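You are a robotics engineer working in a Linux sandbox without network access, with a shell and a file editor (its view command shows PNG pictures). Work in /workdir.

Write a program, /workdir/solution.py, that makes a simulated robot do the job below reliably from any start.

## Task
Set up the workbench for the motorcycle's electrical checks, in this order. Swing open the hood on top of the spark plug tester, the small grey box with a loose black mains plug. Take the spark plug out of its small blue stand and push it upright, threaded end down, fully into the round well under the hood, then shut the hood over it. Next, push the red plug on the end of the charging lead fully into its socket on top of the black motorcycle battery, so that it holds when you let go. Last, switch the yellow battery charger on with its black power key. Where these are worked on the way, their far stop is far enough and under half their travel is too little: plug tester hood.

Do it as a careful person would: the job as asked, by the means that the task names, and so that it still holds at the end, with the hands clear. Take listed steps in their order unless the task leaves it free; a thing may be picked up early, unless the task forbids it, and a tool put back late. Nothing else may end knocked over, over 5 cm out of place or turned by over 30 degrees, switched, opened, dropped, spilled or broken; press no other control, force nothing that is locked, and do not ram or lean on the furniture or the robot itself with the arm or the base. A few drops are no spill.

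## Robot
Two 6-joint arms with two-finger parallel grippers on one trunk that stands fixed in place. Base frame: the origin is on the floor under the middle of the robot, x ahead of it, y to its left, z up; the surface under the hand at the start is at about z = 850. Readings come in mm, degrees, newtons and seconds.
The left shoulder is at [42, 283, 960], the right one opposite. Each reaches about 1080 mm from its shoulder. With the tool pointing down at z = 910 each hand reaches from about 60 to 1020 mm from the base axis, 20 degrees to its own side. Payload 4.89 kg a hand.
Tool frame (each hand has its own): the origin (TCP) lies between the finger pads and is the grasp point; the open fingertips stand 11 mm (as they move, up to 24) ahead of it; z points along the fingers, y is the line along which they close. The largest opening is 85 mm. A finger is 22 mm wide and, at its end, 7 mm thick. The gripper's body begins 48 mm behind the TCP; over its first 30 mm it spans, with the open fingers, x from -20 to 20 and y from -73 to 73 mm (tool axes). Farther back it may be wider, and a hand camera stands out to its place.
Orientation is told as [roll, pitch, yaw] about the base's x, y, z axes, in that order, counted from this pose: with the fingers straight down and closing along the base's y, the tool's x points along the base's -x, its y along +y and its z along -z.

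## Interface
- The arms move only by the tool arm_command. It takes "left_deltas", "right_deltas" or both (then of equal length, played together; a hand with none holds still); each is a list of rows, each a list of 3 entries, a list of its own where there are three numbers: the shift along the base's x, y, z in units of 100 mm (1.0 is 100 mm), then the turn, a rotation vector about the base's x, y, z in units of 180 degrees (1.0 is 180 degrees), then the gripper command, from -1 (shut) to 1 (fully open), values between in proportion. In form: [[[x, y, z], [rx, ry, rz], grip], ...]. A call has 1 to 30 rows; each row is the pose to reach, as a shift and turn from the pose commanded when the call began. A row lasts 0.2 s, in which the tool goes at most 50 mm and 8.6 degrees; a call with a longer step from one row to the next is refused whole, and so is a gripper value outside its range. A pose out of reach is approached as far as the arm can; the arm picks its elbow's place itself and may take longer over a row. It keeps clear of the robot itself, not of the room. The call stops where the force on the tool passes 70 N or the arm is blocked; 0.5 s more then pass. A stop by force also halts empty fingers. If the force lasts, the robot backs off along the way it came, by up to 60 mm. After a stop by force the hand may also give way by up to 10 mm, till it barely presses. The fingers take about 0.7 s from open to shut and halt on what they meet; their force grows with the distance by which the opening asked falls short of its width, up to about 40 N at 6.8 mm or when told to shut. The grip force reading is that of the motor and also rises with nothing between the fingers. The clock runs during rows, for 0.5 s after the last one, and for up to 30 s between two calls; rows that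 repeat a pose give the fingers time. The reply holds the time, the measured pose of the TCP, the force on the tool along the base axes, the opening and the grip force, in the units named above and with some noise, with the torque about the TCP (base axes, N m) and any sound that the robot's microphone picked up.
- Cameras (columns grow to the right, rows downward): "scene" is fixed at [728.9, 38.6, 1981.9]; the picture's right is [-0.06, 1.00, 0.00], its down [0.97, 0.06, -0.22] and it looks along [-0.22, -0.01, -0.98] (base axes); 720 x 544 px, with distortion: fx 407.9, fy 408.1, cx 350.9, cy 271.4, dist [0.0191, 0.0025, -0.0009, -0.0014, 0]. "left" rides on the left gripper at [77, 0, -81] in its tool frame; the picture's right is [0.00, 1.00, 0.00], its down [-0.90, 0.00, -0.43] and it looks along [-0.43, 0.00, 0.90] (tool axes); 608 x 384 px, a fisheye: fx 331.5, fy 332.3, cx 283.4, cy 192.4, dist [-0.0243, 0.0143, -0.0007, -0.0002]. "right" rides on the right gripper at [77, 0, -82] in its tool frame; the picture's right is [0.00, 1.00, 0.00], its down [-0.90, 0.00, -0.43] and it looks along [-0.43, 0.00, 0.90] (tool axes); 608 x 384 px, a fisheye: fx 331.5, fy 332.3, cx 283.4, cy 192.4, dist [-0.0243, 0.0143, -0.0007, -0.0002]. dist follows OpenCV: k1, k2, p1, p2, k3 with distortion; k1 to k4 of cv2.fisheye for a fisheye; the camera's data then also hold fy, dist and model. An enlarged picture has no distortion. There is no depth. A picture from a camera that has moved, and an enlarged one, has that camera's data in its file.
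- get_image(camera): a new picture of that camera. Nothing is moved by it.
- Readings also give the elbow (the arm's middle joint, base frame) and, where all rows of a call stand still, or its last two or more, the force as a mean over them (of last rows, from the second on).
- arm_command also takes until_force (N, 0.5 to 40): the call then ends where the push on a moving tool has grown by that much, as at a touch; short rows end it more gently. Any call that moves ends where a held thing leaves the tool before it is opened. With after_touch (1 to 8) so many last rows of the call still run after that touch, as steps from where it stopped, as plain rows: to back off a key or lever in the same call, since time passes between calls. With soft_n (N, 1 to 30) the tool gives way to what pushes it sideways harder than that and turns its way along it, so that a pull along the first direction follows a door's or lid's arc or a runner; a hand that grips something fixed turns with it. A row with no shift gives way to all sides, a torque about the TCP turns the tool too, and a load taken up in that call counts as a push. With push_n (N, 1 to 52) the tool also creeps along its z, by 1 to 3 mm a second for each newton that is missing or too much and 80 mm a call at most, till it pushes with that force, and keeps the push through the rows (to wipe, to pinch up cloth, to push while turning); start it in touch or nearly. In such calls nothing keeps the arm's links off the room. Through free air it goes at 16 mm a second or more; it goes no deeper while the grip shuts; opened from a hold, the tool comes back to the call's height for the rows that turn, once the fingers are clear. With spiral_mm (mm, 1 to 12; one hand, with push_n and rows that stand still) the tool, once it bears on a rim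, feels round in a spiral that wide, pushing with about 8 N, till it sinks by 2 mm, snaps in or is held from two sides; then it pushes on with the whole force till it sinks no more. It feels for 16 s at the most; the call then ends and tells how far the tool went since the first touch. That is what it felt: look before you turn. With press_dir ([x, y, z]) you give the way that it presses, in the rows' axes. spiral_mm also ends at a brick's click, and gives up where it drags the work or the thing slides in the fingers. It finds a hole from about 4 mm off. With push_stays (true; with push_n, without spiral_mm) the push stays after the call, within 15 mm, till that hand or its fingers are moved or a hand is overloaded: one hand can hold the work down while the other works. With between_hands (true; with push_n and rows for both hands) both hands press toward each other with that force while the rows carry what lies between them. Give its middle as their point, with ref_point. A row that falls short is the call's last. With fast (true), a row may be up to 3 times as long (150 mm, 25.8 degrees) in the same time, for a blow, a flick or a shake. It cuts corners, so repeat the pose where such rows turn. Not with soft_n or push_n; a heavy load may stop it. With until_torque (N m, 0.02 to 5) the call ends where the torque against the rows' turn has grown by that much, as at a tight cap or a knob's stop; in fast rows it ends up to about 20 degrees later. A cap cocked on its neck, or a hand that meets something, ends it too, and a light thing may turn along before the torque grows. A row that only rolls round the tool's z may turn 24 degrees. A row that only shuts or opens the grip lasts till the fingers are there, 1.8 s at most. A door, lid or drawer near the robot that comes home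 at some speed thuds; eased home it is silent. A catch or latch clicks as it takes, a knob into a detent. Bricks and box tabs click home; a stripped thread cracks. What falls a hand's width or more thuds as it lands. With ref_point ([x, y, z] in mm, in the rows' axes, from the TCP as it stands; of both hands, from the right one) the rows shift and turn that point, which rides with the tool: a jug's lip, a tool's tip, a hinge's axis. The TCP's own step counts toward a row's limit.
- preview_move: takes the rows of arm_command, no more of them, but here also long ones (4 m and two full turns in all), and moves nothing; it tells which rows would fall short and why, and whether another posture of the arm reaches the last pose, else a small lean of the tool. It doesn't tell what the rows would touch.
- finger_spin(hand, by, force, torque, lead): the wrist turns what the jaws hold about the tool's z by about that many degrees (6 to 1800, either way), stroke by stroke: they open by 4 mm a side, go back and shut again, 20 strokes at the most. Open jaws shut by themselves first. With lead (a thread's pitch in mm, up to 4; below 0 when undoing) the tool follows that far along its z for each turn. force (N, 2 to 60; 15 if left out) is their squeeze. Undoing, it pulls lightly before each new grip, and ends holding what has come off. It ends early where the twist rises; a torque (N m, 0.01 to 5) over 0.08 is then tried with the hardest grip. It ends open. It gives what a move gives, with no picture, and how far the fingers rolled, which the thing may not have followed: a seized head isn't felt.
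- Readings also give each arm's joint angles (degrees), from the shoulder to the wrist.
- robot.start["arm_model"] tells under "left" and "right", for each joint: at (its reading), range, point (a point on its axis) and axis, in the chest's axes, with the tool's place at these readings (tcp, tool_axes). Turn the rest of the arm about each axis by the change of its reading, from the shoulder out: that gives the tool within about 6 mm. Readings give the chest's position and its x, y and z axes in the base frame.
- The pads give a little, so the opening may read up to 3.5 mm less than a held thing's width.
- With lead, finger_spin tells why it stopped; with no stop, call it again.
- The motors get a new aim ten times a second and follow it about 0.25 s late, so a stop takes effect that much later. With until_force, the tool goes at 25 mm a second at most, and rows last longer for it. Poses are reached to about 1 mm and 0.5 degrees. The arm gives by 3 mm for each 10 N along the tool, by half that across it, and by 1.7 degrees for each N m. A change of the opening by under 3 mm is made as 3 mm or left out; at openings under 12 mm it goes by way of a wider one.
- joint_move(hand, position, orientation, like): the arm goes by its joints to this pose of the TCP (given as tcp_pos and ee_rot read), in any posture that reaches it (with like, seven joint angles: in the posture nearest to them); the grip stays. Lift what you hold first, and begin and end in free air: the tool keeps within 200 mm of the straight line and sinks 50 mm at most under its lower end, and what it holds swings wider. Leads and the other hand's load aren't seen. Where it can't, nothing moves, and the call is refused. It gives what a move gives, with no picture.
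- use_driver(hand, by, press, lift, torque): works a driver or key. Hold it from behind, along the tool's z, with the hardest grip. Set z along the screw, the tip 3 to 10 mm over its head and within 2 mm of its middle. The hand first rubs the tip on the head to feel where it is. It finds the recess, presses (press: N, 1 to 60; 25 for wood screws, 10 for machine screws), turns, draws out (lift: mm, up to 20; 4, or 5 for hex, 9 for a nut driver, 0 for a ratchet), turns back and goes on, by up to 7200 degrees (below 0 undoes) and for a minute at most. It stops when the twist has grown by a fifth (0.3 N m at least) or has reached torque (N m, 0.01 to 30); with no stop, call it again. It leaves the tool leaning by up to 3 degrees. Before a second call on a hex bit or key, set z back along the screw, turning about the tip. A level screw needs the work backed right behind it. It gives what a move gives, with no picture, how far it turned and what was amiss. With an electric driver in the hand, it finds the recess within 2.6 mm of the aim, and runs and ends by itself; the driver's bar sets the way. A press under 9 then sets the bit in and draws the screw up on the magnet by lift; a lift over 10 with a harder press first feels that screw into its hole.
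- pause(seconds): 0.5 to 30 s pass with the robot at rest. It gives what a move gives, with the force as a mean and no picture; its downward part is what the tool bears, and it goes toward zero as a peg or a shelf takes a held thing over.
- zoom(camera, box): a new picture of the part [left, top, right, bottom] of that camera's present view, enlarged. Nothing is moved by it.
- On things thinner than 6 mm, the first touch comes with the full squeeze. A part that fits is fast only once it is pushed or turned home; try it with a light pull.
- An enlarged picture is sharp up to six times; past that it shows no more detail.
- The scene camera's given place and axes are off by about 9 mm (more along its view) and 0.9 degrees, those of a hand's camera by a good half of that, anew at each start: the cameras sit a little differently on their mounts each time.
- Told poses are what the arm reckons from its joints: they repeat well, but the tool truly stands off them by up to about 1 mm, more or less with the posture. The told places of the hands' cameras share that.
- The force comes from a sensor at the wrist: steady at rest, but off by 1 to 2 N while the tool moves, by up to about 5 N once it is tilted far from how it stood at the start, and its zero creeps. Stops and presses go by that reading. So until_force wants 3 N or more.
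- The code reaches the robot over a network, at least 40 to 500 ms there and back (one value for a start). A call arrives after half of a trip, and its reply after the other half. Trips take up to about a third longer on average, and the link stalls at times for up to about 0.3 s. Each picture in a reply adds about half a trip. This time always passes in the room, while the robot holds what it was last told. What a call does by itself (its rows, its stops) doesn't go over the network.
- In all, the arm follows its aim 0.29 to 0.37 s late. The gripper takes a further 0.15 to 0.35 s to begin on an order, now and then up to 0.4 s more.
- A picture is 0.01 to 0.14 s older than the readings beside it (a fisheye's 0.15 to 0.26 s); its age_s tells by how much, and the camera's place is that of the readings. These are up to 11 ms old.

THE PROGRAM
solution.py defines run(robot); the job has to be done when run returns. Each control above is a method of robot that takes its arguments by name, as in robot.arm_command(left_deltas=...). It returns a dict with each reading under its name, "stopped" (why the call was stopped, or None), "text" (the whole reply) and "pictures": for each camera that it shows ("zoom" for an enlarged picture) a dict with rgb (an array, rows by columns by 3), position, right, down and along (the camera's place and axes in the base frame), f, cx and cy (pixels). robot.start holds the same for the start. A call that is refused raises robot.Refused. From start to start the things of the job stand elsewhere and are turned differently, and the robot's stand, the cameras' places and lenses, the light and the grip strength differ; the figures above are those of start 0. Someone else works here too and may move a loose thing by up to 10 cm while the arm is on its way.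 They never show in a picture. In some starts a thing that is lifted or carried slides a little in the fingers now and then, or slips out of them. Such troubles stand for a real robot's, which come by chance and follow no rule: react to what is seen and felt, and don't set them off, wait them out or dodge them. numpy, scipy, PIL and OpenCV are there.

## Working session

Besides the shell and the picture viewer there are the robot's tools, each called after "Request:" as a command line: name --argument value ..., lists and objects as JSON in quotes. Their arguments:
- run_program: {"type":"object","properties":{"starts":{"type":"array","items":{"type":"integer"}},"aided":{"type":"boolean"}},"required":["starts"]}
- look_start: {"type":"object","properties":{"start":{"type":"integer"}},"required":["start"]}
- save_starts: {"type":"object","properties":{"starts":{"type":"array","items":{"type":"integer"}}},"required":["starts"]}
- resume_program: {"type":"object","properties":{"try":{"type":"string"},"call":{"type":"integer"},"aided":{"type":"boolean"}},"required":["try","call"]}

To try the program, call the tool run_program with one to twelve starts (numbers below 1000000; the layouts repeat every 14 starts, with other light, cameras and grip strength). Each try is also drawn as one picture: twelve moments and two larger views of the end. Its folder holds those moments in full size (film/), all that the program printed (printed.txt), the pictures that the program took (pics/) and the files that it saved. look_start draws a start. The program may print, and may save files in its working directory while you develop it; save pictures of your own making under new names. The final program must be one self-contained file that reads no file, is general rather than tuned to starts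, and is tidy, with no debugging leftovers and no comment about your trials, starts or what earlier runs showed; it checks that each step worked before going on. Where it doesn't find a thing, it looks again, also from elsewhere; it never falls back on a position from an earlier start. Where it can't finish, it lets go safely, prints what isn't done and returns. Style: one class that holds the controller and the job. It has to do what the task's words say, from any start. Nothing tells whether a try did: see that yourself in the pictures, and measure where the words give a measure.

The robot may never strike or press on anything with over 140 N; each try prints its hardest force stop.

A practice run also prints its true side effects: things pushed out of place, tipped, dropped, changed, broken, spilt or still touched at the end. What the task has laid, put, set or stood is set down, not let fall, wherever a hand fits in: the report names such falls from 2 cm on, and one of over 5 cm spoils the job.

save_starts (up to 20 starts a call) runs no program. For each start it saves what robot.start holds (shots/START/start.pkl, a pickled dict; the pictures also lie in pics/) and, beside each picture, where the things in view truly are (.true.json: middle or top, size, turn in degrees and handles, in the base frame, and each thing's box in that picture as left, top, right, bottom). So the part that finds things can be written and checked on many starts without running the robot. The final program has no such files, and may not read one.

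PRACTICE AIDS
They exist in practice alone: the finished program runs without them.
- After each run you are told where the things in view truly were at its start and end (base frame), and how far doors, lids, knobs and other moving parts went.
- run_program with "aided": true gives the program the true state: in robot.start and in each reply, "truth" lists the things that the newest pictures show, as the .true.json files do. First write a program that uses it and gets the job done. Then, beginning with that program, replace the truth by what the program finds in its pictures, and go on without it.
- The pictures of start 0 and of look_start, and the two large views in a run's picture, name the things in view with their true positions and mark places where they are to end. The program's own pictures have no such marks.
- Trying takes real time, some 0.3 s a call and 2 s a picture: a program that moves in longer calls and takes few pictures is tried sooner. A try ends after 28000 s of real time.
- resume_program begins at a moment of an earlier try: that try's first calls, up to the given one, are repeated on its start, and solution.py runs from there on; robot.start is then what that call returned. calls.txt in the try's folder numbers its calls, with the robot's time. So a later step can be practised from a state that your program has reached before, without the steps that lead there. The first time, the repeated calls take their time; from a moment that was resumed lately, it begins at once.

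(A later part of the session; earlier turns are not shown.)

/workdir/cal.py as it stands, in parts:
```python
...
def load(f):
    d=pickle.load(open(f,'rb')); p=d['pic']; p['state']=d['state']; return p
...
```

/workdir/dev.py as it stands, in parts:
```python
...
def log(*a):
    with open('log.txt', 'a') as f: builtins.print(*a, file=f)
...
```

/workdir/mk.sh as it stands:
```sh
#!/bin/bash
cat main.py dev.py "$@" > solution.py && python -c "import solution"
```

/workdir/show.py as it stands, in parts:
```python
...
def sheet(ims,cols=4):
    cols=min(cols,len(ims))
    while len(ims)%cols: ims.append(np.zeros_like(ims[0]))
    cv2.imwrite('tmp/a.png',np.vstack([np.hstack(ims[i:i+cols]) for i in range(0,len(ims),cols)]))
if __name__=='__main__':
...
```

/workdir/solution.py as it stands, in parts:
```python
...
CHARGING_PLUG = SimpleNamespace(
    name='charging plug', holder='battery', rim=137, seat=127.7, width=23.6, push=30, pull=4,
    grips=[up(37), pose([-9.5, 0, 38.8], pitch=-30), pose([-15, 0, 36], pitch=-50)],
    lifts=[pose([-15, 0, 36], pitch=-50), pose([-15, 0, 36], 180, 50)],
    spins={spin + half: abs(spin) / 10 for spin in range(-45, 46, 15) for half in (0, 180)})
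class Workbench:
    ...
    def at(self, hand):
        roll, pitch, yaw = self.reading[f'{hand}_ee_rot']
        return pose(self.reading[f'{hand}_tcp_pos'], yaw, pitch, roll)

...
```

Request:
run_program --starts '[107,108,109,110,111,112,113,114,115,116]'

```text
start 107: the program ran to its end; ended at 407 s after 280 calls; force stops 0; side effects: none; picture: runs/030_start107/film.png
truly, at the start (base frame, mm): plug tester hood middle [385.0, -50.0, 973.0], turned to -0.0 degrees (shut 0.0, open 80.0); spark plug middle [420.0, 192.0, 896.0], turned -90.0 degrees; plug tester well top [400.0, -50.0, 910.0], turned -90.0 degrees; motorcycle battery middle [717.0, 190.0, 921.0], turned 93.0 degrees; charger power key middle [935.0, 108.0, 924.0], slid to -0.0 (shut 0.0, open 2.0); plug test key middle [310.0, -99.0, 911.0], slid to -0.0 (shut 0.0, open 2.0); spark plug tester plug middle [440.0, -200.0, 871.0], turned -90.0 degrees; spark plug tester middle [364.0, -50.0, 889.0], turned -90.0 degrees; spark plug tester cord middle [391.0, -159.0, 868.0]; sponge middle [530.0, -205.0, 866.0]; wire brush middle [625.0, -110.0, 870.0], turned -90.0 degrees; copper paste tin middle [525.0, 260.0, 863.0], turned -90.0 degrees; float bowl middle [700.0, -178.0, 867.0], turned -80.0 degrees; front sprocket middle [700.0, -70.0, 854.0], turned -90.0 degrees; spark plug stand middle [420.0, 170.0, 861.0], turned -90.0 degrees; spanner middle [580.0, 120.0, 854.0], turned -90.0 degrees
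truly, at the end (base frame, mm): plug tester hood middle [386.0, -50.0, 973.0], turned to -0.0 degrees (shut 0.0, open 80.0); spark plug middle [400.0, -51.0, 951.0], turned -92.0 degrees; plug tester well top [401.0, -50.0, 910.0], turned -90.0 degrees; motorcycle battery middle [717.0, 190.0, 921.0], turned 93.0 degrees; charger power key middle [935.0, 108.0, 924.0], slid to -0.0 (shut 0.0, open 2.0); measuring jug middle [530.0, -570.0, 922.0], turned -90.0 degrees; lid middle [540.0, -750.0, 1065.0], turned 180.0 degrees; charging plug middle [717.0, 190.0, 993.0], turned -90.0 degrees; bronze bush middle [720.0, 350.0, 890.0], slid to 0.0 (shut 0.0, open 26.0); brake disc middle [570.0, -370.0, 852.0], turned -90.0 degrees; press ram middle [910.0, 390.0, 1045.0], slid to 0.0 (shut 0.0, open 36.0); radiator cap middle [635.0, 330.0, 856.0], turned -90.0 degrees; red workshop rag middle [600.0, 554.0, 855.0], its own corners [[470.0, 679.0, 853.0], [472.0, 432.0, 855.0], [729.0, 432.0, 853.0], [730.0, 680.0, 854.0]], 97% lying open; copper paste tin middle [525.0, 260.0, 863.0], turned -90.0 degrees; suspension rocker middle [720.0, 350.0, 864.0], turned -90.0 degrees; press lever middle [986.0, 340.0, 1190.0], turned to 0.0 degrees (shut 0.0, open 114.0)
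truly, parts that move: plug tester hood turns from 0 (shut) to 80 (open) degrees: -0 at the start, -0 to 80 on the way, -0 at the end; charger power key slides from 0 (shut) to 2 (open) mm: -0 at the start, -0 to 1.5 on the way, -0 at the end; plug test key slides from 0 (shut) to 2 (open) mm: -0 at the start, -0 to -0 on the way, -0 at the end; bronze bush slides from 0 (shut) to 26 (open) mm: 0 at the start, 0 to 0 on the way, 0 at the end; press ram slides from 0 (shut) to 36 (open) mm: 0 at the start, 0 to 0 on the way, 0 at the end; press lever turns from 0 (shut) to 114 (open) degrees: 0 at the start, 0 to 0 on the way, 0 at the end; bath timer dial turns from 0 (shut) to 90 (open) degrees: 0 at the start, 0 to 0 on the way, 0 at the end; bath start key slides from 0 (shut) to 2 (open) mm: -0 at the start, -0 to -0 on the way, -0 at the end
The workbench is set up.

start 108: the program ran to its end; ended at 420 s after 281 calls; force stops 0; side effects: none; picture: runs/030_start108/film.png
truly, at the start (base frame, mm): plug tester hood middle [385.0, 0.0, 973.0], turned to -0.0 degrees (shut 0.0, open 80.0); spark plug middle [420.0, 243.0, 896.0], turned -90.0 degrees; plug tester well top [400.0, 0.0, 910.0], turned -90.0 degrees; motorcycle battery middle [678.0, 227.0, 921.0], turned -104.0 degrees; charger power key middle [935.0, 158.0, 924.0], slid to -0.0 (shut 0.0, open 2.0); plug test key middle [310.0, -49.0, 911.0], slid to -0.0 (shut 0.0, open 2.0); copper paste tin middle [525.0, 310.0, 863.0], turned -90.0 degrees; spark plug stand middle [420.0, 220.0, 861.0], turned -90.0 degrees; spark plug tester plug middle [440.0, -150.0, 871.0], turned -90.0 degrees; spark plug tester middle [364.0, 0.0, 889.0], turned -90.0 degrees; spark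 plug tester cord middle [391.0, -109.0, 868.0]; spanner middle [580.0, 170.0, 854.0], turned -90.0 degrees; radiator cap middle [635.0, 380.0, 856.0], turned -90.0 degrees; sponge middle [530.0, -155.0, 866.0]; bronze bush middle [720.0, 400.0, 890.0], slid to 0.0 (shut 0.0, open 26.0); suspension rocker middle [720.0, 400.0, 864.0], turned -90.0 degrees
truly, at the end (base frame, mm): plug tester hood middle [386.0, 0.0, 973.0], turned to -0.0 degrees (shut 0.0, open 80.0); spark plug middle [398.0, 0.0, 951.0], turned -92.0 degrees; plug tester well top [400.0, 0.0, 910.0], turned -90.0 degrees; motorcycle battery middle [678.0, 227.0, 921.0], turned -104.0 degrees; charger power key middle [935.0, 158.0, 924.0], slid to -0.0 (shut 0.0, open 2.0); lid middle [540.0, -700.0, 1065.0], turned -180.0 degrees; charging plug middle [679.0, 227.0, 993.0], turned -90.0 degrees; measuring jug middle [530.0, -520.0, 922.0], turned -90.0 degrees; bronze bush middle [720.0, 400.0, 890.0], slid to 0.0 (shut 0.0, open 26.0); press ram middle [910.0, 440.0, 1045.0], slid to 0.0 (shut 0.0, open 36.0); radiator cap middle [635.0, 380.0, 856.0], turned -90.0 degrees; copper paste tin middle [525.0, 310.0, 863.0], turned -90.0 degrees; brake disc middle [570.0, -320.0, 852.0], turned -90.0 degrees; motor oil bottle middle [540.0, -700.0, 961.0], turned -180.0 degrees; M10 hex bolt middle [670.0, -513.0, 858.0], turned -10.0 degrees; suspension rocker middle [720.0, 400.0, 864.0], turned -90.0 degrees
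truly, parts that move: plug tester hood turns from 0 (shut) to 80 (open) degrees: -0 at the start, -0 to 80 on the way, -0 at the end; charger power key slides from 0 (shut) to 2 (open) mm: -0 at the start, -0 to 1.4 on the way, -0 at the end; plug test key slides from 0 (shut) to 2 (open) mm: -0 at the start, -0 to -0 on the way, -0 at the end; bronze bush slides from 0 (shut) to 26 (open) mm: 0 at the start, 0 to 0 on the way, 0 at the end; press ram slides from 0 (shut) to 36 (open) mm: 0 at the start, 0 to 0 on the way, 0 at the end; press lever turns from 0 (shut) to 114 (open) degrees: 0 at the start, 0 to 0 on the way, 0 at the end; bath timer dial turns from 0 (shut) to 90 (open) degrees: 0 at the start, 0 to 0 on the way, 0 at the end; bath start key slides from 0 (shut) to 2 (open) mm: -0 at the start, -0 to -0 on the way, -0 at the end
The workbench is set up.

start 109: the program ran to its end; ended at 467 s after 312 calls; force stops 0; side effects: none; picture: runs/030_start109/film.png
truly, at the start (base frame, mm): plug tester hood middle [385.0, -50.0, 973.0], turned to -0.0 degrees (shut 0.0, open 80.0); spark plug middle [420.0, 192.0, 896.0], turned -90.0 degrees; plug tester well top [400.0, -50.0, 910.0], turned -90.0 degrees; motorcycle battery middle [685.0, 150.0, 921.0], turned -178.0 degrees; charger power key middle [935.0, 108.0, 924.0], slid to -0.0 (shut 0.0, open 2.0); plug test key middle [310.0, -99.0, 911.0], slid to -0.0 (shut 0.0, open 2.0); spark plug tester plug middle [440.0, -200.0, 871.0], turned -90.0 degrees; spark plug tester middle [364.0, -50.0, 889.0], turned -90.0 degrees; spark plug tester cord middle [391.0, -159.0, 868.0]; sponge middle [530.0, -205.0, 866.0]; wire brush middle [625.0, -110.0, 870.0],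 turned -90.0 degrees; copper paste tin middle [525.0, 260.0, 863.0], turned -90.0 degrees; spark plug stand middle [420.0, 170.0, 861.0], turned -90.0 degrees; radiator cap middle [635.0, 330.0, 856.0], turned -90.0 degrees; float bowl middle [700.0, -178.0, 867.0], turned -80.0 degrees; front sprocket middle [700.0, -70.0, 854.0], turned -90.0 degrees
truly, at the end (base frame, mm): plug tester hood middle [385.0, -50.0, 973.0], turned to -0.0 degrees (shut 0.0, open 80.0); spark plug middle [399.0, -52.0, 951.0], turned -94.0 degrees; plug tester well top [400.0, -50.0, 910.0], turned -90.0 degrees; motorcycle battery middle [685.0, 150.0, 921.0], turned -178.0 degrees; charger power key middle [935.0, 108.0, 924.0], slid to -0.0 (shut 0.0, open 2.0); measuring jug middle [530.0, -570.0, 922.0], turned -90.0 degrees; lid middle [540.0, -750.0, 1065.0], turned 180.0 degrees; charging plug middle [684.0, 150.0, 993.0], turned -91.0 degrees; bronze bush middle [720.0, 350.0, 890.0], slid to 0.0 (shut 0.0, open 26.0); brake disc middle [570.0, -370.0, 852.0], turned -90.0 degrees; press ram middle [910.0, 390.0, 1045.0], slid to 0.0 (shut 0.0, open 36.0); radiator cap middle [635.0, 330.0, 856.0], turned -90.0 degrees; red workshop rag middle [600.0, 554.0, 855.0], its own corners [[470.0, 679.0, 853.0], [472.0, 432.0, 855.0], [729.0, 432.0, 853.0], [730.0, 680.0, 854.0]], 97% lying open; copper paste tin middle [525.0, 260.0, 863.0], turned -90.0 degrees; suspension rocker middle [720.0, 350.0, 864.0], turned -90.0 degrees; press lever middle [986.0, 340.0, 1190.0], turned to 0.0 degrees (shut 0.0, open 114.0)
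truly, parts that move: plug tester hood turns from 0 (shut) to 80 (open) degrees: -0 at the start, -0 to 80 on the way, -0 at the end; charger power key slides from 0 (shut) to 2 (open) mm: -0 at the start, -0 to 1.4 on the way, -0 at the end; plug test key slides from 0 (shut) to 2 (open) mm: -0 at the start, -0 to -0 on the way, -0 at the end; bronze bush slides from 0 (shut) to 26 (open) mm: 0 at the start, 0 to 0 on the way, 0 at the end; press ram slides from 0 (shut) to 36 (open) mm: 0 at the start, 0 to 0 on the way, 0 at the end; press lever turns from 0 (shut) to 114 (open) degrees: 0 at the start, 0 to 0 on the way, 0 at the end; bath timer dial turns from 0 (shut) to 90 (open) degrees: 0 at the start, 0 to 0 on the way, 0 at the end; bath start key slides from 0 (shut) to 2 (open) mm: -0 at the start, -0 to -0 on the way, -0 at the end
Could not push the charging plug into the battery: it slipped out of the fingers
The workbench is set up.

start 110: the program ran to its end; ended at 480 s after 285 calls; force stops 0; side effects: none; picture: runs/030_start110/film.png
truly, at the start (base frame, mm): plug tester hood middle [385.0, -50.0, 973.0], turned to -0.0 degrees (shut 0.0, open 80.0); spark plug middle [420.0, 192.0, 896.0], turned -90.0 degrees; plug tester well top [400.0, -50.0, 910.0], turned -90.0 degrees; motorcycle battery middle [665.0, 126.0, 921.0], turned 87.0 degrees; charger power key middle [935.0, 108.0, 924.0], slid to -0.0 (shut 0.0, open 2.0); plug test key middle [310.0, -99.0, 911.0], slid to -0.0 (shut 0.0, open 2.0); spark plug tester middle [364.0, -50.0, 889.0], turned -90.0 degrees; copper paste tin middle [525.0, 260.0, 863.0], turned -90.0 degrees; spark plug tester plug middle [440.0, -200.0, 871.0], turned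 -90.0 degrees; spark plug tester cord middle [391.0, -159.0, 868.0]; spark plug stand middle [420.0, 170.0, 861.0], turned -90.0 degrees; radiator cap middle [635.0, 330.0, 856.0], turned -90.0 degrees; bronze bush middle [720.0, 350.0, 890.0], slid to 0.0 (shut 0.0, open 26.0); sponge middle [530.0, -205.0, 866.0]
truly, at the end (base frame, mm): plug tester hood middle [385.0, -50.0, 973.0], turned to 0.2 degrees (shut 0.0, open 80.0); spark plug middle [399.0, -50.0, 951.0], turned -89.0 degrees; plug tester well top [400.0, -50.0, 910.0], turned -90.0 degrees; motorcycle battery middle [665.0, 126.0, 921.0], turned 87.0 degrees; charger power key middle [935.0, 108.0, 924.0], slid to -0.0 (shut 0.0, open 2.0); measuring jug middle [530.0, -570.0, 922.0], turned -90.0 degrees; lid middle [540.0, -750.0, 1065.0], turned 180.0 degrees; bronze bush middle [720.0, 350.0, 890.0], slid to 0.0 (shut 0.0, open 26.0); charging plug middle [665.0, 126.0, 993.0], turned -90.0 degrees; brake disc middle [570.0, -370.0, 852.0], turned -90.0 degrees; press ram middle [910.0, 390.0, 1045.0], slid to 0.0 (shut 0.0, open 36.0); radiator cap middle [635.0, 330.0, 856.0], turned -90.0 degrees; red workshop rag middle [600.0, 554.0, 855.0], its own corners [[470.0, 679.0, 853.0], [472.0, 432.0, 855.0], [729.0, 432.0, 853.0], [730.0, 680.0, 854.0]], 97% lying open; copper paste tin middle [525.0, 260.0, 863.0], turned -90.0 degrees; suspension rocker middle [720.0, 350.0, 864.0], turned -90.0 degrees; press lever middle [986.0, 340.0, 1190.0], turned to 0.0 degrees (shut 0.0, open 114.0)
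truly, parts that move: plug tester hood turns from 0 (shut) to 80 (open) degrees: -0 at the start, -0 to 80 on the way, 0.2 at the end; charger power key slides from 0 (shut) to 2 (open) mm: -0 at the start, -0 to 1.5 on the way, -0 at the end; plug test key slides from 0 (shut) to 2 (open) mm: -0 at the start, -0 to -0 on the way, -0 at the end; bronze bush slides from 0 (shut) to 26 (open) mm: 0 at the start, 0 to 0 on the way, 0 at the end; press ram slides from 0 (shut) to 36 (open) mm: 0 at the start, 0 to 0 on the way, 0 at the end; press lever turns from 0 (shut) to 114 (open) degrees: 0 at the start, 0 to 0 on the way, 0 at the end; bath timer dial turns from 0 (shut) to 90 (open) degrees: 0 at the start, 0 to 0 on the way, 0 at the end; bath start key slides from 0 (shut) to 2 (open) mm: -0 at the start, -0 to -0 on the way, -0 at the end
The workbench is set up.

start 111: the program ran to its end; ended at 411 s after 276 calls; force stops 0; side effects: none; picture: runs/030_start111/film.png
truly, at the start (base frame, mm): plug tester hood middle [385.0, -50.0, 973.0], turned to -0.0 degrees (shut 0.0, open 80.0); spark plug middle [420.0, 192.0, 896.0], turned -90.0 degrees; plug tester well top [400.0, -50.0, 910.0], turned -90.0 degrees; motorcycle battery middle [673.0, 193.0, 921.0], turned 86.0 degrees; charger power key middle [935.0, 108.0, 924.0], slid to -0.0 (shut 0.0, open 2.0); plug test key middle [310.0, -99.0, 911.0], slid to -0.0 (shut 0.0, open 2.0); spark plug tester middle [364.0, -50.0, 889.0], turned -90.0 degrees; spark plug tester plug middle [440.0, -200.0, 871.0], turned -90.0 degrees; spark plug tester cord middle [391.0, -159.0, 868.0]; spark plug stand middle [420.0, 170.0, 861.0], turned -90.0 degrees; copper paste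 tin middle [525.0, 260.0, 863.0], turned -90.0 degrees
truly, at the end (base frame, mm): plug tester hood middle [385.0, -50.0, 973.0], turned to -0.0 degrees (shut 0.0, open 80.0); spark plug middle [399.0, -50.0, 951.0], turned -90.0 degrees; plug tester well top [400.0, -50.0, 910.0], turned -90.0 degrees; motorcycle battery middle [673.0, 193.0, 921.0], turned 86.0 degrees; charger power key middle [935.0, 108.0, 924.0], slid to -0.0 (shut 0.0, open 2.0); charging plug middle [673.0, 193.0, 993.0], turned -90.0 degrees; measuring jug middle [530.0, -570.0, 922.0], turned -90.0 degrees; lid middle [540.0, -750.0, 1065.0], turned 180.0 degrees; bronze bush middle [720.0, 350.0, 890.0], slid to 0.0 (shut 0.0, open 26.0); brake disc middle [570.0, -370.0, 852.0], turned -90.0 degrees; press ram middle [910.0, 390.0, 1045.0], slid to 0.0 (shut 0.0, open 36.0); radiator cap middle [635.0, 330.0, 856.0], turned -90.0 degrees; red workshop rag middle [600.0, 554.0, 855.0], its own corners [[470.0, 679.0, 853.0], [472.0, 432.0, 855.0], [729.0, 432.0, 853.0], [730.0, 680.0, 854.0]], 97% lying open; copper paste tin middle [525.0, 260.0, 863.0], turned -90.0 degrees; suspension rocker middle [720.0, 350.0, 864.0], turned -90.0 degrees; press lever middle [986.0, 340.0, 1190.0], turned to 0.0 degrees (shut 0.0, open 114.0)
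truly, parts that move: plug tester hood turns from 0 (shut) to 80 (open) degrees: -0 at the start, -0 to 80 on the way, -0 at the end; charger power key slides from 0 (shut) to 2 (open) mm: -0 at the start, -0 to 1.5 on the way, -0 at the end; plug test key slides from 0 (shut) to 2 (open) mm: -0 at the start, -0 to -0 on the way, -0 at the end; bronze bush slides from 0 (shut) to 26 (open) mm: 0 at the start, 0 to 0 on the way, 0 at the end; press ram slides from 0 (shut) to 36 (open) mm: 0 at the start, 0 to 0 on the way, 0 at the end; press lever turns from 0 (shut) to 114 (open) degrees: 0 at the start, 0 to 0 on the way, 0 at the end; bath timer dial turns from 0 (shut) to 90 (open) degrees: 0 at the start, 0 to 0 on the way, 0 at the end; bath start key slides from 0 (shut) to 2 (open) mm: -0 at the start, -0 to -0 on the way, -0 at the end
The workbench is set up.

start 112: the program ran to its end; ended at 426 s after 282 calls; force stops 0; side effects: none; picture: runs/030_start112/film.png
truly, at the start (base frame, mm): plug tester hood middle [385.0, -50.0, 973.0], turned to -0.0 degrees (shut 0.0, open 80.0); spark plug middle [420.0, 193.0, 896.0], turned -90.0 degrees; plug tester well top [400.0, -50.0, 910.0], turned -90.0 degrees; motorcycle battery middle [682.0, 155.0, 921.0], turned -85.0 degrees; charger power key middle [935.0, 108.0, 924.0], slid to -0.0 (shut 0.0, open 2.0); plug test key middle [310.0, -99.0, 911.0], slid to -0.0 (shut 0.0, open 2.0); copper paste tin middle [525.0, 260.0, 863.0], turned -90.0 degrees; spark plug tester middle [364.0, -50.0, 889.0], turned -90.0 degrees; spark plug stand middle [420.0, 170.0, 861.0], turned -90.0 degrees; spark plug tester cord middle [391.0, -159.0, 868.0]; spark plug tester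 plug middle [440.0, -200.0, 871.0], turned -90.0 degrees; radiator cap middle [635.0, 330.0, 856.0], turned -90.0 degrees; spanner middle [580.0, 120.0, 854.0], turned -90.0 degrees; bronze bush middle [720.0, 350.0, 890.0], slid to 0.0 (shut 0.0, open 26.0); sponge middle [530.0, -205.0, 866.0]; suspension rocker middle [720.0, 350.0, 864.0], turned -90.0 degrees
truly, at the end (base frame, mm): plug tester hood middle [386.0, -50.0, 973.0], turned to -0.0 degrees (shut 0.0, open 80.0); spark plug middle [399.0, -50.0, 951.0], turned -92.0 degrees; plug tester well top [401.0, -50.0, 910.0], turned -90.0 degrees; motorcycle battery middle [682.0, 155.0, 921.0], turned -85.0 degrees; charger power key middle [935.0, 108.0, 924.0], slid to -0.0 (shut 0.0, open 2.0); measuring jug middle [530.0, -570.0, 922.0], turned -90.0 degrees; lid middle [540.0, -750.0, 1065.0], turned -180.0 degrees; charging plug middle [683.0, 155.0, 993.0], turned -90.0 degrees; bronze bush middle [720.0, 350.0, 890.0], slid to 0.0 (shut 0.0, open 26.0); brake disc middle [570.0, -370.0, 852.0], turned -90.0 degrees; press ram middle [910.0, 390.0, 1045.0], slid to 0.0 (shut 0.0, open 36.0); radiator cap middle [635.0, 330.0, 856.0], turned -90.0 degrees; red workshop rag middle [600.0, 554.0, 855.0], its own corners [[470.0, 679.0, 853.0], [472.0, 432.0, 855.0], [729.0, 433.0, 853.0], [730.0, 680.0, 854.0]], 97% lying open; copper paste tin middle [525.0, 260.0, 863.0], turned -90.0 degrees; suspension rocker middle [720.0, 350.0, 864.0], turned -90.0 degrees; press lever middle [986.0, 340.0, 1190.0], turned to 0.0 degrees (shut 0.0, open 114.0)
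truly, parts that move: plug tester hood turns from 0 (shut) to 80 (open) degrees: -0 at the start, -0 to 80 on the way, -0 at the end; charger power key slides from 0 (shut) to 2 (open) mm: -0 at the start, -0 to 1.5 on the way, -0 at the end; plug test key slides from 0 (shut) to 2 (open) mm: -0 at the start, -0 to -0 on the way, -0 at the end; bronze bush slides from 0 (shut) to 26 (open) mm: 0 at the start, 0 to 0 on the way, 0 at the end; press ram slides from 0 (shut) to 36 (open) mm: 0 at the start, 0 to 0 on the way, 0 at the end; press lever turns from 0 (shut) to 114 (open) degrees: 0 at the start, 0 to 0 on the way, 0 at the end; bath timer dial turns from 0 (shut) to 90 (open) degrees: 0 at the start, 0 to 0 on the way, 0 at the end; bath start key slides from 0 (shut) to 2 (open) mm: -0 at the start, -0 to -0 on the way, -0 at the end
The workbench is set up.

start 113: the program ran to its end; ended at 409 s after 277 calls; force stops 0; side effects: none; picture: runs/030_start113/film.png
truly, at the start (base frame, mm): plug tester hood middle [385.0, -50.0, 973.0], turned to -0.0 degrees (shut 0.0, open 80.0); spark plug middle [420.0, 192.0, 896.0], turned -90.0 degrees; plug tester well top [400.0, -50.0, 910.0], turned -90.0 degrees; motorcycle battery middle [684.0, 176.0, 921.0], turned 89.0 degrees; charger power key middle [935.0, 108.0, 924.0], slid to -0.0 (shut 0.0, open 2.0); spark plug tester plug middle [440.0, -200.0, 871.0], turned -90.0 degrees; sponge middle [530.0, -205.0, 866.0]; wire brush middle [625.0, -110.0, 870.0], turned -90.0 degrees; copper paste tin middle [525.0, 260.0, 863.0], turned -90.0 degrees; bronze bush middle [720.0, 350.0, 890.0], slid to 0.0 (shut 0.0, open 26.0); radiator cap middle [635.0, 330.0, 856.0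], turned -90.0 degrees; spark plug tester cord middle [391.0, -159.0, 868.0]; plug test key middle [310.0, -99.0, 911.0], slid to -0.0 (shut 0.0, open 2.0); float bowl middle [700.0, -178.0, 867.0], turned -80.0 degrees; spark plug tester middle [364.0, -50.0, 889.0], turned -90.0 degrees; suspension rocker middle [720.0, 350.0, 864.0], turned -90.0 degrees
truly, at the end (base frame, mm): plug tester hood middle [386.0, -50.0, 973.0], turned to 0.4 degrees (shut 0.0, open 80.0); spark plug middle [399.0, -51.0, 951.0], turned -93.0 degrees; plug tester well top [400.0, -50.0, 910.0], turned -90.0 degrees; motorcycle battery middle [684.0, 176.0, 921.0], turned 89.0 degrees; charger power key middle [935.0, 108.0, 924.0], slid to -0.0 (shut 0.0, open 2.0); measuring jug middle [530.0, -570.0, 922.0], turned -90.0 degrees; lid middle [540.0, -750.0, 1065.0], turned 180.0 degrees; charging plug middle [684.0, 176.0, 993.0], turned -91.0 degrees; bronze bush middle [720.0, 350.0, 890.0], slid to 0.0 (shut 0.0, open 26.0); brake disc middle [570.0, -370.0, 852.0], turned -90.0 degrees; press ram middle [910.0, 390.0, 1045.0], slid to 0.0 (shut 0.0, open 36.0); radiator cap middle [635.0, 330.0, 856.0], turned -90.0 degrees; red workshop rag middle [600.0, 554.0, 855.0], its own corners [[470.0, 679.0, 853.0], [472.0, 432.0, 855.0], [729.0, 432.0, 853.0], [730.0, 680.0, 854.0]], 97% lying open; copper paste tin middle [525.0, 260.0, 863.0], turned -90.0 degrees; suspension rocker middle [720.0, 350.0, 864.0], turned -90.0 degrees; press lever middle [986.0, 340.0, 1190.0], turned to 0.0 degrees (shut 0.0, open 114.0)
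truly, parts that move: plug tester hood turns from 0 (shut) to 80 (open) degrees: -0 at the start, -0 to 80 on the way, 0.4 at the end; charger power key slides from 0 (shut) to 2 (open) mm: -0 at the start, -0 to 1.5 on the way, -0 at the end; bronze bush slides from 0 (shut) to 26 (open) mm: 0 at the start, 0 to 0 on the way, 0 at the end; plug test key slides from 0 (shut) to 2 (open) mm: -0 at the start, -0 to -0 on the way, -0 at the end; press ram slides from 0 (shut) to 36 (open) mm: 0 at the start, 0 to 0 on the way, 0 at the end; press lever turns from 0 (shut) to 114 (open) degrees: 0 at the start, 0 to 0 on the way, 0 at the end; bath timer dial turns from 0 (shut) to 90 (open) degrees: 0 at the start, 0 to 0 on the way, 0 at the end; bath start key slides from 0 (shut) to 2 (open) mm: -0 at the start, -0 to -0 on the way, -0 at the end
The workbench is set up.

start 114: the program ran to its end; ended at 440 s after 283 calls; force stops 0; side effects: none; picture: runs/030_start114/film.png
truly, at the start (base frame, mm): plug tester hood middle [385.0, -100.0, 973.0], turned to -0.0 degrees (shut 0.0, open 80.0); spark plug middle [420.0, 143.0, 896.0], turned -90.0 degrees; plug tester well top [400.0, -100.0, 910.0], turned -90.0 degrees; motorcycle battery middle [690.0, 87.0, 921.0], turned -179.0 degrees; charger power key middle [935.0, 58.0, 924.0], slid to -0.0 (shut 0.0, open 2.0); plug test key middle [310.0, -149.0, 911.0], slid to -0.0 (shut 0.0, open 2.0); copper paste tin middle [525.0, 210.0, 863.0], turned -90.0 degrees; spark plug tester middle [364.0, -100.0, 889.0], turned -90.0 degrees; spark plug tester plug middle [440.0, -250.0, 871.0], turned -90.0 degrees; spark plug tester cord middle [391.0, -209.0, 868.0]; radiator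 cap middle [635.0, 280.0, 856.0], turned -90.0 degrees; spark plug stand middle [420.0, 120.0, 861.0], turned -90.0 degrees; sponge middle [530.0, -255.0, 866.0]; bronze bush middle [720.0, 300.0, 890.0], slid to 0.0 (shut 0.0, open 26.0); wire brush middle [625.0, -160.0, 870.0], turned -90.0 degrees; spanner middle [580.0, 70.0, 854.0], turned -90.0 degrees
truly, at the end (base frame, mm): plug tester hood middle [385.0, -100.0, 973.0], turned to 0.0 degrees (shut 0.0, open 80.0); spark plug middle [399.0, -100.0, 951.0], turned -91.0 degrees; plug tester well top [400.0, -100.0, 910.0], turned -90.0 degrees; motorcycle battery middle [690.0, 87.0, 921.0], turned -179.0 degrees; charger power key middle [935.0, 58.0, 924.0], slid to -0.0 (shut 0.0, open 2.0); measuring jug middle [530.0, -620.0, 922.0], turned -90.0 degrees; brake disc middle [570.0, -420.0, 852.0], turned -90.0 degrees; red workshop rag middle [600.0, 504.0, 855.0], its own corners [[470.0, 629.0, 853.0], [472.0, 382.0, 855.0], [729.0, 383.0, 853.0], [730.0, 630.0, 854.0]], 97% lying open; press ram middle [910.0, 340.0, 1045.0], slid to 0.0 (shut 0.0, open 36.0); bronze bush middle [720.0, 300.0, 890.0], slid to 0.0 (shut 0.0, open 26.0); lid middle [540.0, -800.0, 1065.0], turned -180.0 degrees; sponge middle [530.0, -255.0, 866.0]; spark plug tester plug middle [440.0, -250.0, 871.0], turned -90.0 degrees; radiator cap middle [635.0, 280.0, 856.0], turned -90.0 degrees; brake pad middle [740.0, -375.0, 855.0], turned -90.0 degrees; charging plug middle [691.0, 88.0, 994.0], turned -90.0 degrees
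truly, parts that move: plug tester hood turns from 0 (shut) to 80 (open) degrees: -0 at the start, -0 to 80 on the way, 0 at the end; charger power key slides from 0 (shut) to 2 (open) mm: -0 at the start, -0 to 1.5 on the way, -0 at the end; plug test key slides from 0 (shut) to 2 (open) mm: -0 at the start, -0 to -0 on the way, -0 at the end; bronze bush slides from 0 (shut) to 26 (open) mm: 0 at the start, 0 to 0 on the way, 0 at the end; press ram slides from 0 (shut) to 36 (open) mm: 0 at the start, 0 to 0 on the way, 0 at the end; bath start key slides from 0 (shut) to 2 (open) mm: -0 at the start, -0 to -0 on the way, -0 at the end; bath timer dial turns from 0 (shut) to 90 (open) degrees: 0 at the start, 0 to 0 on the way, 0 at the end; high tension contact slides from 0 (shut) to 5 (open) mm: -0 at the start, -0 to -0 on the way, -0 at the end
The workbench is set up.

start 115: the program ran to its end; ended at 427 s after 277 calls; force stops 0; side effects: none; picture: runs/030_start115/film.png
truly, at the start (base frame, mm): plug tester hood middle [385.0, -50.0, 973.0], turned to -0.0 degrees (shut 0.0, open 80.0); spark plug middle [420.0, 193.0, 896.0], turned -90.0 degrees; plug tester well top [400.0, -50.0, 910.0], turned -90.0 degrees; motorcycle battery middle [676.0, 195.0, 921.0], turned 86.0 degrees; charger power key middle [935.0, 108.0, 924.0], slid to -0.0 (shut 0.0, open 2.0); plug test key middle [310.0, -99.0, 911.0], slid to -0.0 (shut 0.0, open 2.0); spark plug tester middle [364.0, -50.0, 889.0], turned -90.0 degrees; copper paste tin middle [525.0, 260.0, 863.0], turned -90.0 degrees; spark plug tester cord middle [391.0, -159.0, 868.0]; spark plug tester plug middle [440.0, -200.0, 871.0], turned -90.0 degrees; spark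 plug stand middle [420.0, 170.0, 861.0], turned -90.0 degrees; radiator cap middle [635.0, 330.0, 856.0], turned -90.0 degrees; sponge middle [530.0, -205.0, 866.0]; spanner middle [580.0, 120.0, 854.0], turned -90.0 degrees; bronze bush middle [720.0, 350.0, 890.0], slid to 0.0 (shut 0.0, open 26.0); wire brush middle [625.0, -110.0, 870.0], turned -90.0 degrees
truly, at the end (base frame, mm): plug tester hood middle [386.0, -50.0, 973.0], turned to -0.0 degrees (shut 0.0, open 80.0); spark plug middle [399.0, -51.0, 951.0], turned -88.0 degrees; plug tester well top [401.0, -50.0, 910.0], turned -90.0 degrees; motorcycle battery middle [676.0, 195.0, 921.0], turned 86.0 degrees; charger power key middle [935.0, 108.0, 924.0], slid to -0.0 (shut 0.0, open 2.0); charging plug middle [676.0, 195.0, 993.0], turned -87.0 degrees; measuring jug middle [530.0, -570.0, 922.0], turned -90.0 degrees; lid middle [540.0, -750.0, 1065.0], turned -180.0 degrees; bronze bush middle [720.0, 350.0, 890.0], slid to 0.0 (shut 0.0, open 26.0); brake disc middle [570.0, -370.0, 852.0], turned -90.0 degrees; press ram middle [910.0, 390.0, 1045.0], slid to 0.0 (shut 0.0, open 36.0); radiator cap middle [635.0, 330.0, 856.0], turned -90.0 degrees; red workshop rag middle [600.0, 554.0, 855.0], its own corners [[470.0, 679.0, 853.0], [472.0, 432.0, 855.0], [729.0, 433.0, 853.0], [730.0, 680.0, 854.0]], 97% lying open; copper paste tin middle [525.0, 260.0, 863.0], turned -90.0 degrees; suspension rocker middle [720.0, 350.0, 864.0], turned -90.0 degrees; press lever middle [986.0, 340.0, 1190.0], turned to 0.0 degrees (shut 0.0, open 114.0)
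truly, parts that move: plug tester hood turns from 0 (shut) to 80 (open) degrees: -0 at the start, -0 to 80 on the way, -0 at the end; charger power key slides from 0 (shut) to 2 (open) mm: -0 at the start, -0 to 1.5 on the way, -0 at the end; plug test key slides from 0 (shut) to 2 (open) mm: -0 at the start, -0 to -0 on the way, -0 at the end; bronze bush slides from 0 (shut) to 26 (open) mm: 0 at the start, 0 to 0 on the way, 0 at the end; press ram slides from 0 (shut) to 36 (open) mm: 0 at the start, 0 to 0 on the way, 0 at the end; press lever turns from 0 (shut) to 114 (open) degrees: 0 at the start, 0 to 0 on the way, 0 at the end; bath timer dial turns from 0 (shut) to 90 (open) degrees: 0 at the start, 0 to 0 on the way, 0 at the end; bath start key slides from 0 (shut) to 2 (open) mm: -0 at the start, -0 to -0 on the way, -0 at the end
The workbench is set up.

start 116: the program ran to its end; ended at 421 s after 279 calls; force stops 0; side effects: none; picture: runs/030_start116/film.png
truly, at the start (base frame, mm): plug tester hood middle [385.0, -50.0, 973.0], turned to -0.0 degrees (shut 0.0, open 80.0); spark plug middle [420.0, 193.0, 896.0], turned -90.0 degrees; plug tester well top [400.0, -50.0, 910.0], turned -90.0 degrees; motorcycle battery middle [705.0, 162.0, 921.0], turned 92.0 degrees; charger power key middle [935.0, 108.0, 924.0], slid to -0.0 (shut 0.0, open 2.0); plug test key middle [310.0, -99.0, 911.0], slid to -0.0 (shut 0.0, open 2.0); spark plug tester middle [364.0, -50.0, 889.0], turned -90.0 degrees; spark plug tester plug middle [440.0, -200.0, 871.0], turned -90.0 degrees; spark plug tester cord middle [391.0, -159.0, 868.0]; sponge middle [530.0, -205.0, 866.0]; spark plug stand middle [420.0, 170.0, 861.0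], turned -90.0 degrees
truly, at the end (base frame, mm): plug tester hood middle [385.0, -50.0, 973.0], turned to 0.2 degrees (shut 0.0, open 80.0); spark plug middle [399.0, -51.0, 951.0], turned -89.0 degrees; plug tester well top [400.0, -50.0, 910.0], turned -90.0 degrees; motorcycle battery middle [705.0, 162.0, 921.0], turned 91.0 degrees; charger power key middle [935.0, 108.0, 924.0], slid to -0.0 (shut 0.0, open 2.0); measuring jug middle [530.0, -570.0, 922.0], turned -90.0 degrees; lid middle [540.0, -750.0, 1065.0], turned -180.0 degrees; charging plug middle [705.0, 162.0, 993.0], turned -89.0 degrees; bronze bush middle [720.0, 350.0, 890.0], slid to 0.0 (shut 0.0, open 26.0); brake disc middle [570.0, -370.0, 852.0], turned -90.0 degrees; press ram middle [910.0, 390.0, 1045.0], slid to 0.0 (shut 0.0, open 36.0); radiator cap middle [635.0, 330.0, 856.0], turned -90.0 degrees; red workshop rag middle [600.0, 554.0, 855.0], its own corners [[470.0, 679.0, 853.0], [472.0, 432.0, 855.0], [729.0, 433.0, 853.0], [730.0, 680.0, 854.0]], 97% lying open; copper paste tin middle [525.0, 260.0, 863.0], turned -90.0 degrees; suspension rocker middle [720.0, 350.0, 864.0], turned -90.0 degrees; press lever middle [986.0, 340.0, 1190.0], turned to 0.0 degrees (shut 0.0, open 114.0)
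truly, parts that move: plug tester hood turns from 0 (shut) to 80 (open) degrees: -0 at the start, -0 to 80 on the way, 0.2 at the end; charger power key slides from 0 (shut) to 2 (open) mm: -0 at the start, -0 to 1.5 on the way, -0 at the end; plug test key slides from 0 (shut) to 2 (open) mm: -0 at the start, -0 to -0 on the way, -0 at the end; bronze bush slides from 0 (shut) to 26 (open) mm: 0 at the start, 0 to 0 on the way, 0 at the end; press ram slides from 0 (shut) to 36 (open) mm: 0 at the start, 0 to 0 on the way, 0 at the end; press lever turns from 0 (shut) to 114 (open) degrees: 0 at the start, 0 to 0 on the way, 0 at the end; bath timer dial turns from 0 (shut) to 90 (open) degrees: 0 at the start, 0 to 0 on the way, 0 at the end; bath start key slides from 0 (shut) to 2 (open) mm: -0 at the start, -0 to -0 on the way, -0 at the end
The workbench is set up.
```

```bash
cd /workdir; ls runs/030_start114/pics | tail -8; grep -c . runs/030_start114/calls.txt; tail -42 runs/030_start114/calls.txt | cut -c1-110 | head -16; for r in 025_start44 027_start58 025_start45 026_start49; do grep -h 'PUSH' runs/$r/log.txt | tail -1; done
python - <<'E'
import glob,cv2,numpy as np
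ims=[[],[]]
for s in range(107,117):
    z=sorted(glob.glob(f'runs/030_start{s}/pics/*zoom*.png'),key=lambda f:int(f.split('/')[-1].split('_')[0]))
    for row,f in zip(ims,(z[-8],z[-1])):
        im=cv2.imread(f); k=330/max(im.shape); im=cv2.resize(im,None,fx=k,fy=k,interpolation=cv2.INTER_AREA)
        im=cv2.copyMakeBorder(im,0,330-im.shape[0],0,330-im.shape[1],cv2.BORDER_CONSTANT); cv2.putText(im,str(s),(4,16),0,.55,(255,255,0),2); row.append(im)
cv2.imwrite('tmp/a.png',np.vstack([np.hstack(ims[0][:5]),np.hstack(ims[0][5:]),np.hstack(ims[1][:5])[:170],np.hstack(ims[1][5:])[:170]]))
E
```

```text
304_zoom.json
304_zoom.png
310_zoom.json
310_zoom.png
319_zoom.json
319_zoom.png
321_zoom.json
321_zoom.png
283
242 386.7 s arm_command
243 387.8 s pause
244 387.9 s zoom
245 391.0 s arm_command
246 392.8 s arm_command
247 394.4 s arm_command
248 397.8 s arm_command
249 398.9 s arm_command
250 400.1 s pause
251 400.2 s zoom
252 401.4 s pause
253 401.5 s zoom
254 403.1 s arm_command
255 405.1 s arm_command
256 406.2 s pause
257 406.4 s zoom
   #238 l [ 683.    79.2 1017. ] [ -0.4 -31.4  45.1] F [-0.2  6.4 29.1] w 23.2 PUSH  heard: snap
   #387 l [ 679.2   86.9 1017. ] [  0.  -32.3   0.3] F [-1.8  1.4 30.5] w 23.2 PUSH  heard: snap
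   #232 l [ 676.6  194.4 1016.2] [-0.3 -0.7 -1.4] F [-1.3  4.1 30.1] w 24.0 PUSH  heard: snap
   #234 l [ 707.1  162.1 1016.7] [ -0.3 -31.1  44.1] F [-3.5  1.2 31.1] w 23.3 PUSH  heard: snap
```

View /workdir/tmp/a.png

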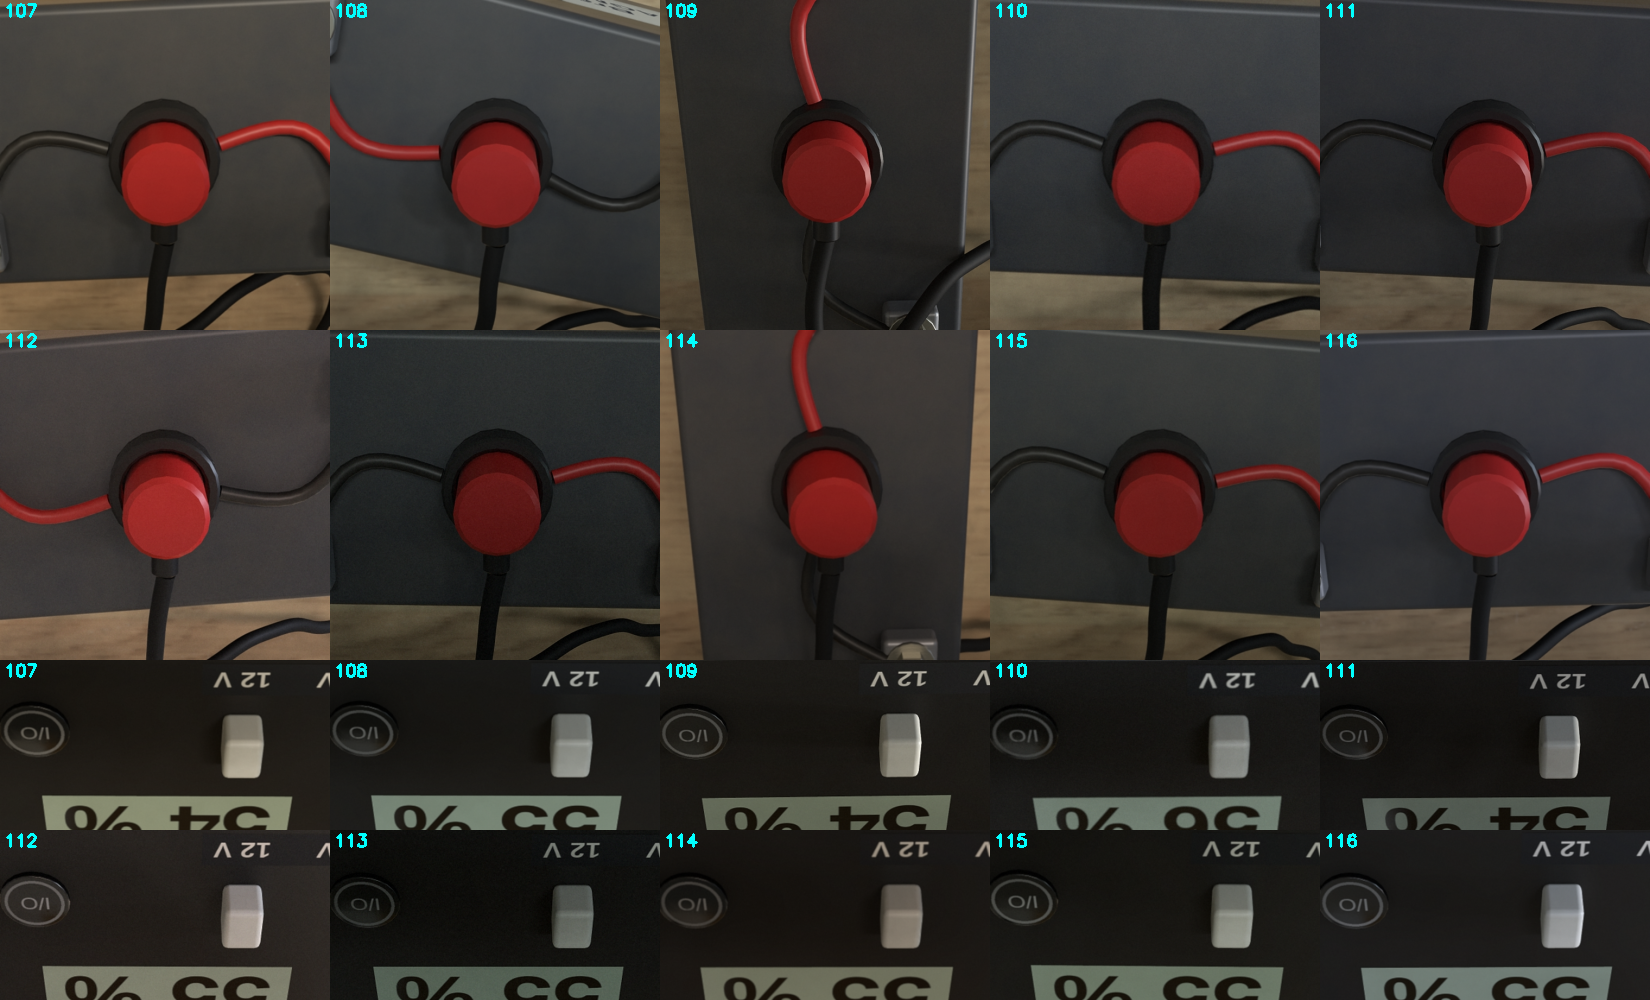

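```bash
cd /workdir; cp solution.py final_v1.py; cat > exseat.py <<'E'


class Fault(Dev):
    def command(s, hand, poses, **o):
        super().command(hand, poses, **o)
        if getattr(s, 'pushing', 0): log('   push', len(poses), s.at(hand)[:3, 3], np.array(s.reading[hand + '_contact_force']), np.array(s.reading[hand + '_torque']) * 10, s.reading['text'][s.reading['text'].find('heard'):][:20])
    def push_home(s):
        s.pushing = s.load.plug is CHARGING_PLUG
        try: super().push_home()
        finally: s.pushing = 0
    def confirm(s, hand, name, *a):
        r = super().confirm(hand, name, *a)
        if name in ('battery', 'charger'): log('   TRUTH', {k: x for k, x in s.robot.T.get('charging plug', {}).items() if k not in ('box', 'name', 'size')})
        return r
Dev = Fault
E
./mk.sh exseat.py
```

```text
(no output)
```

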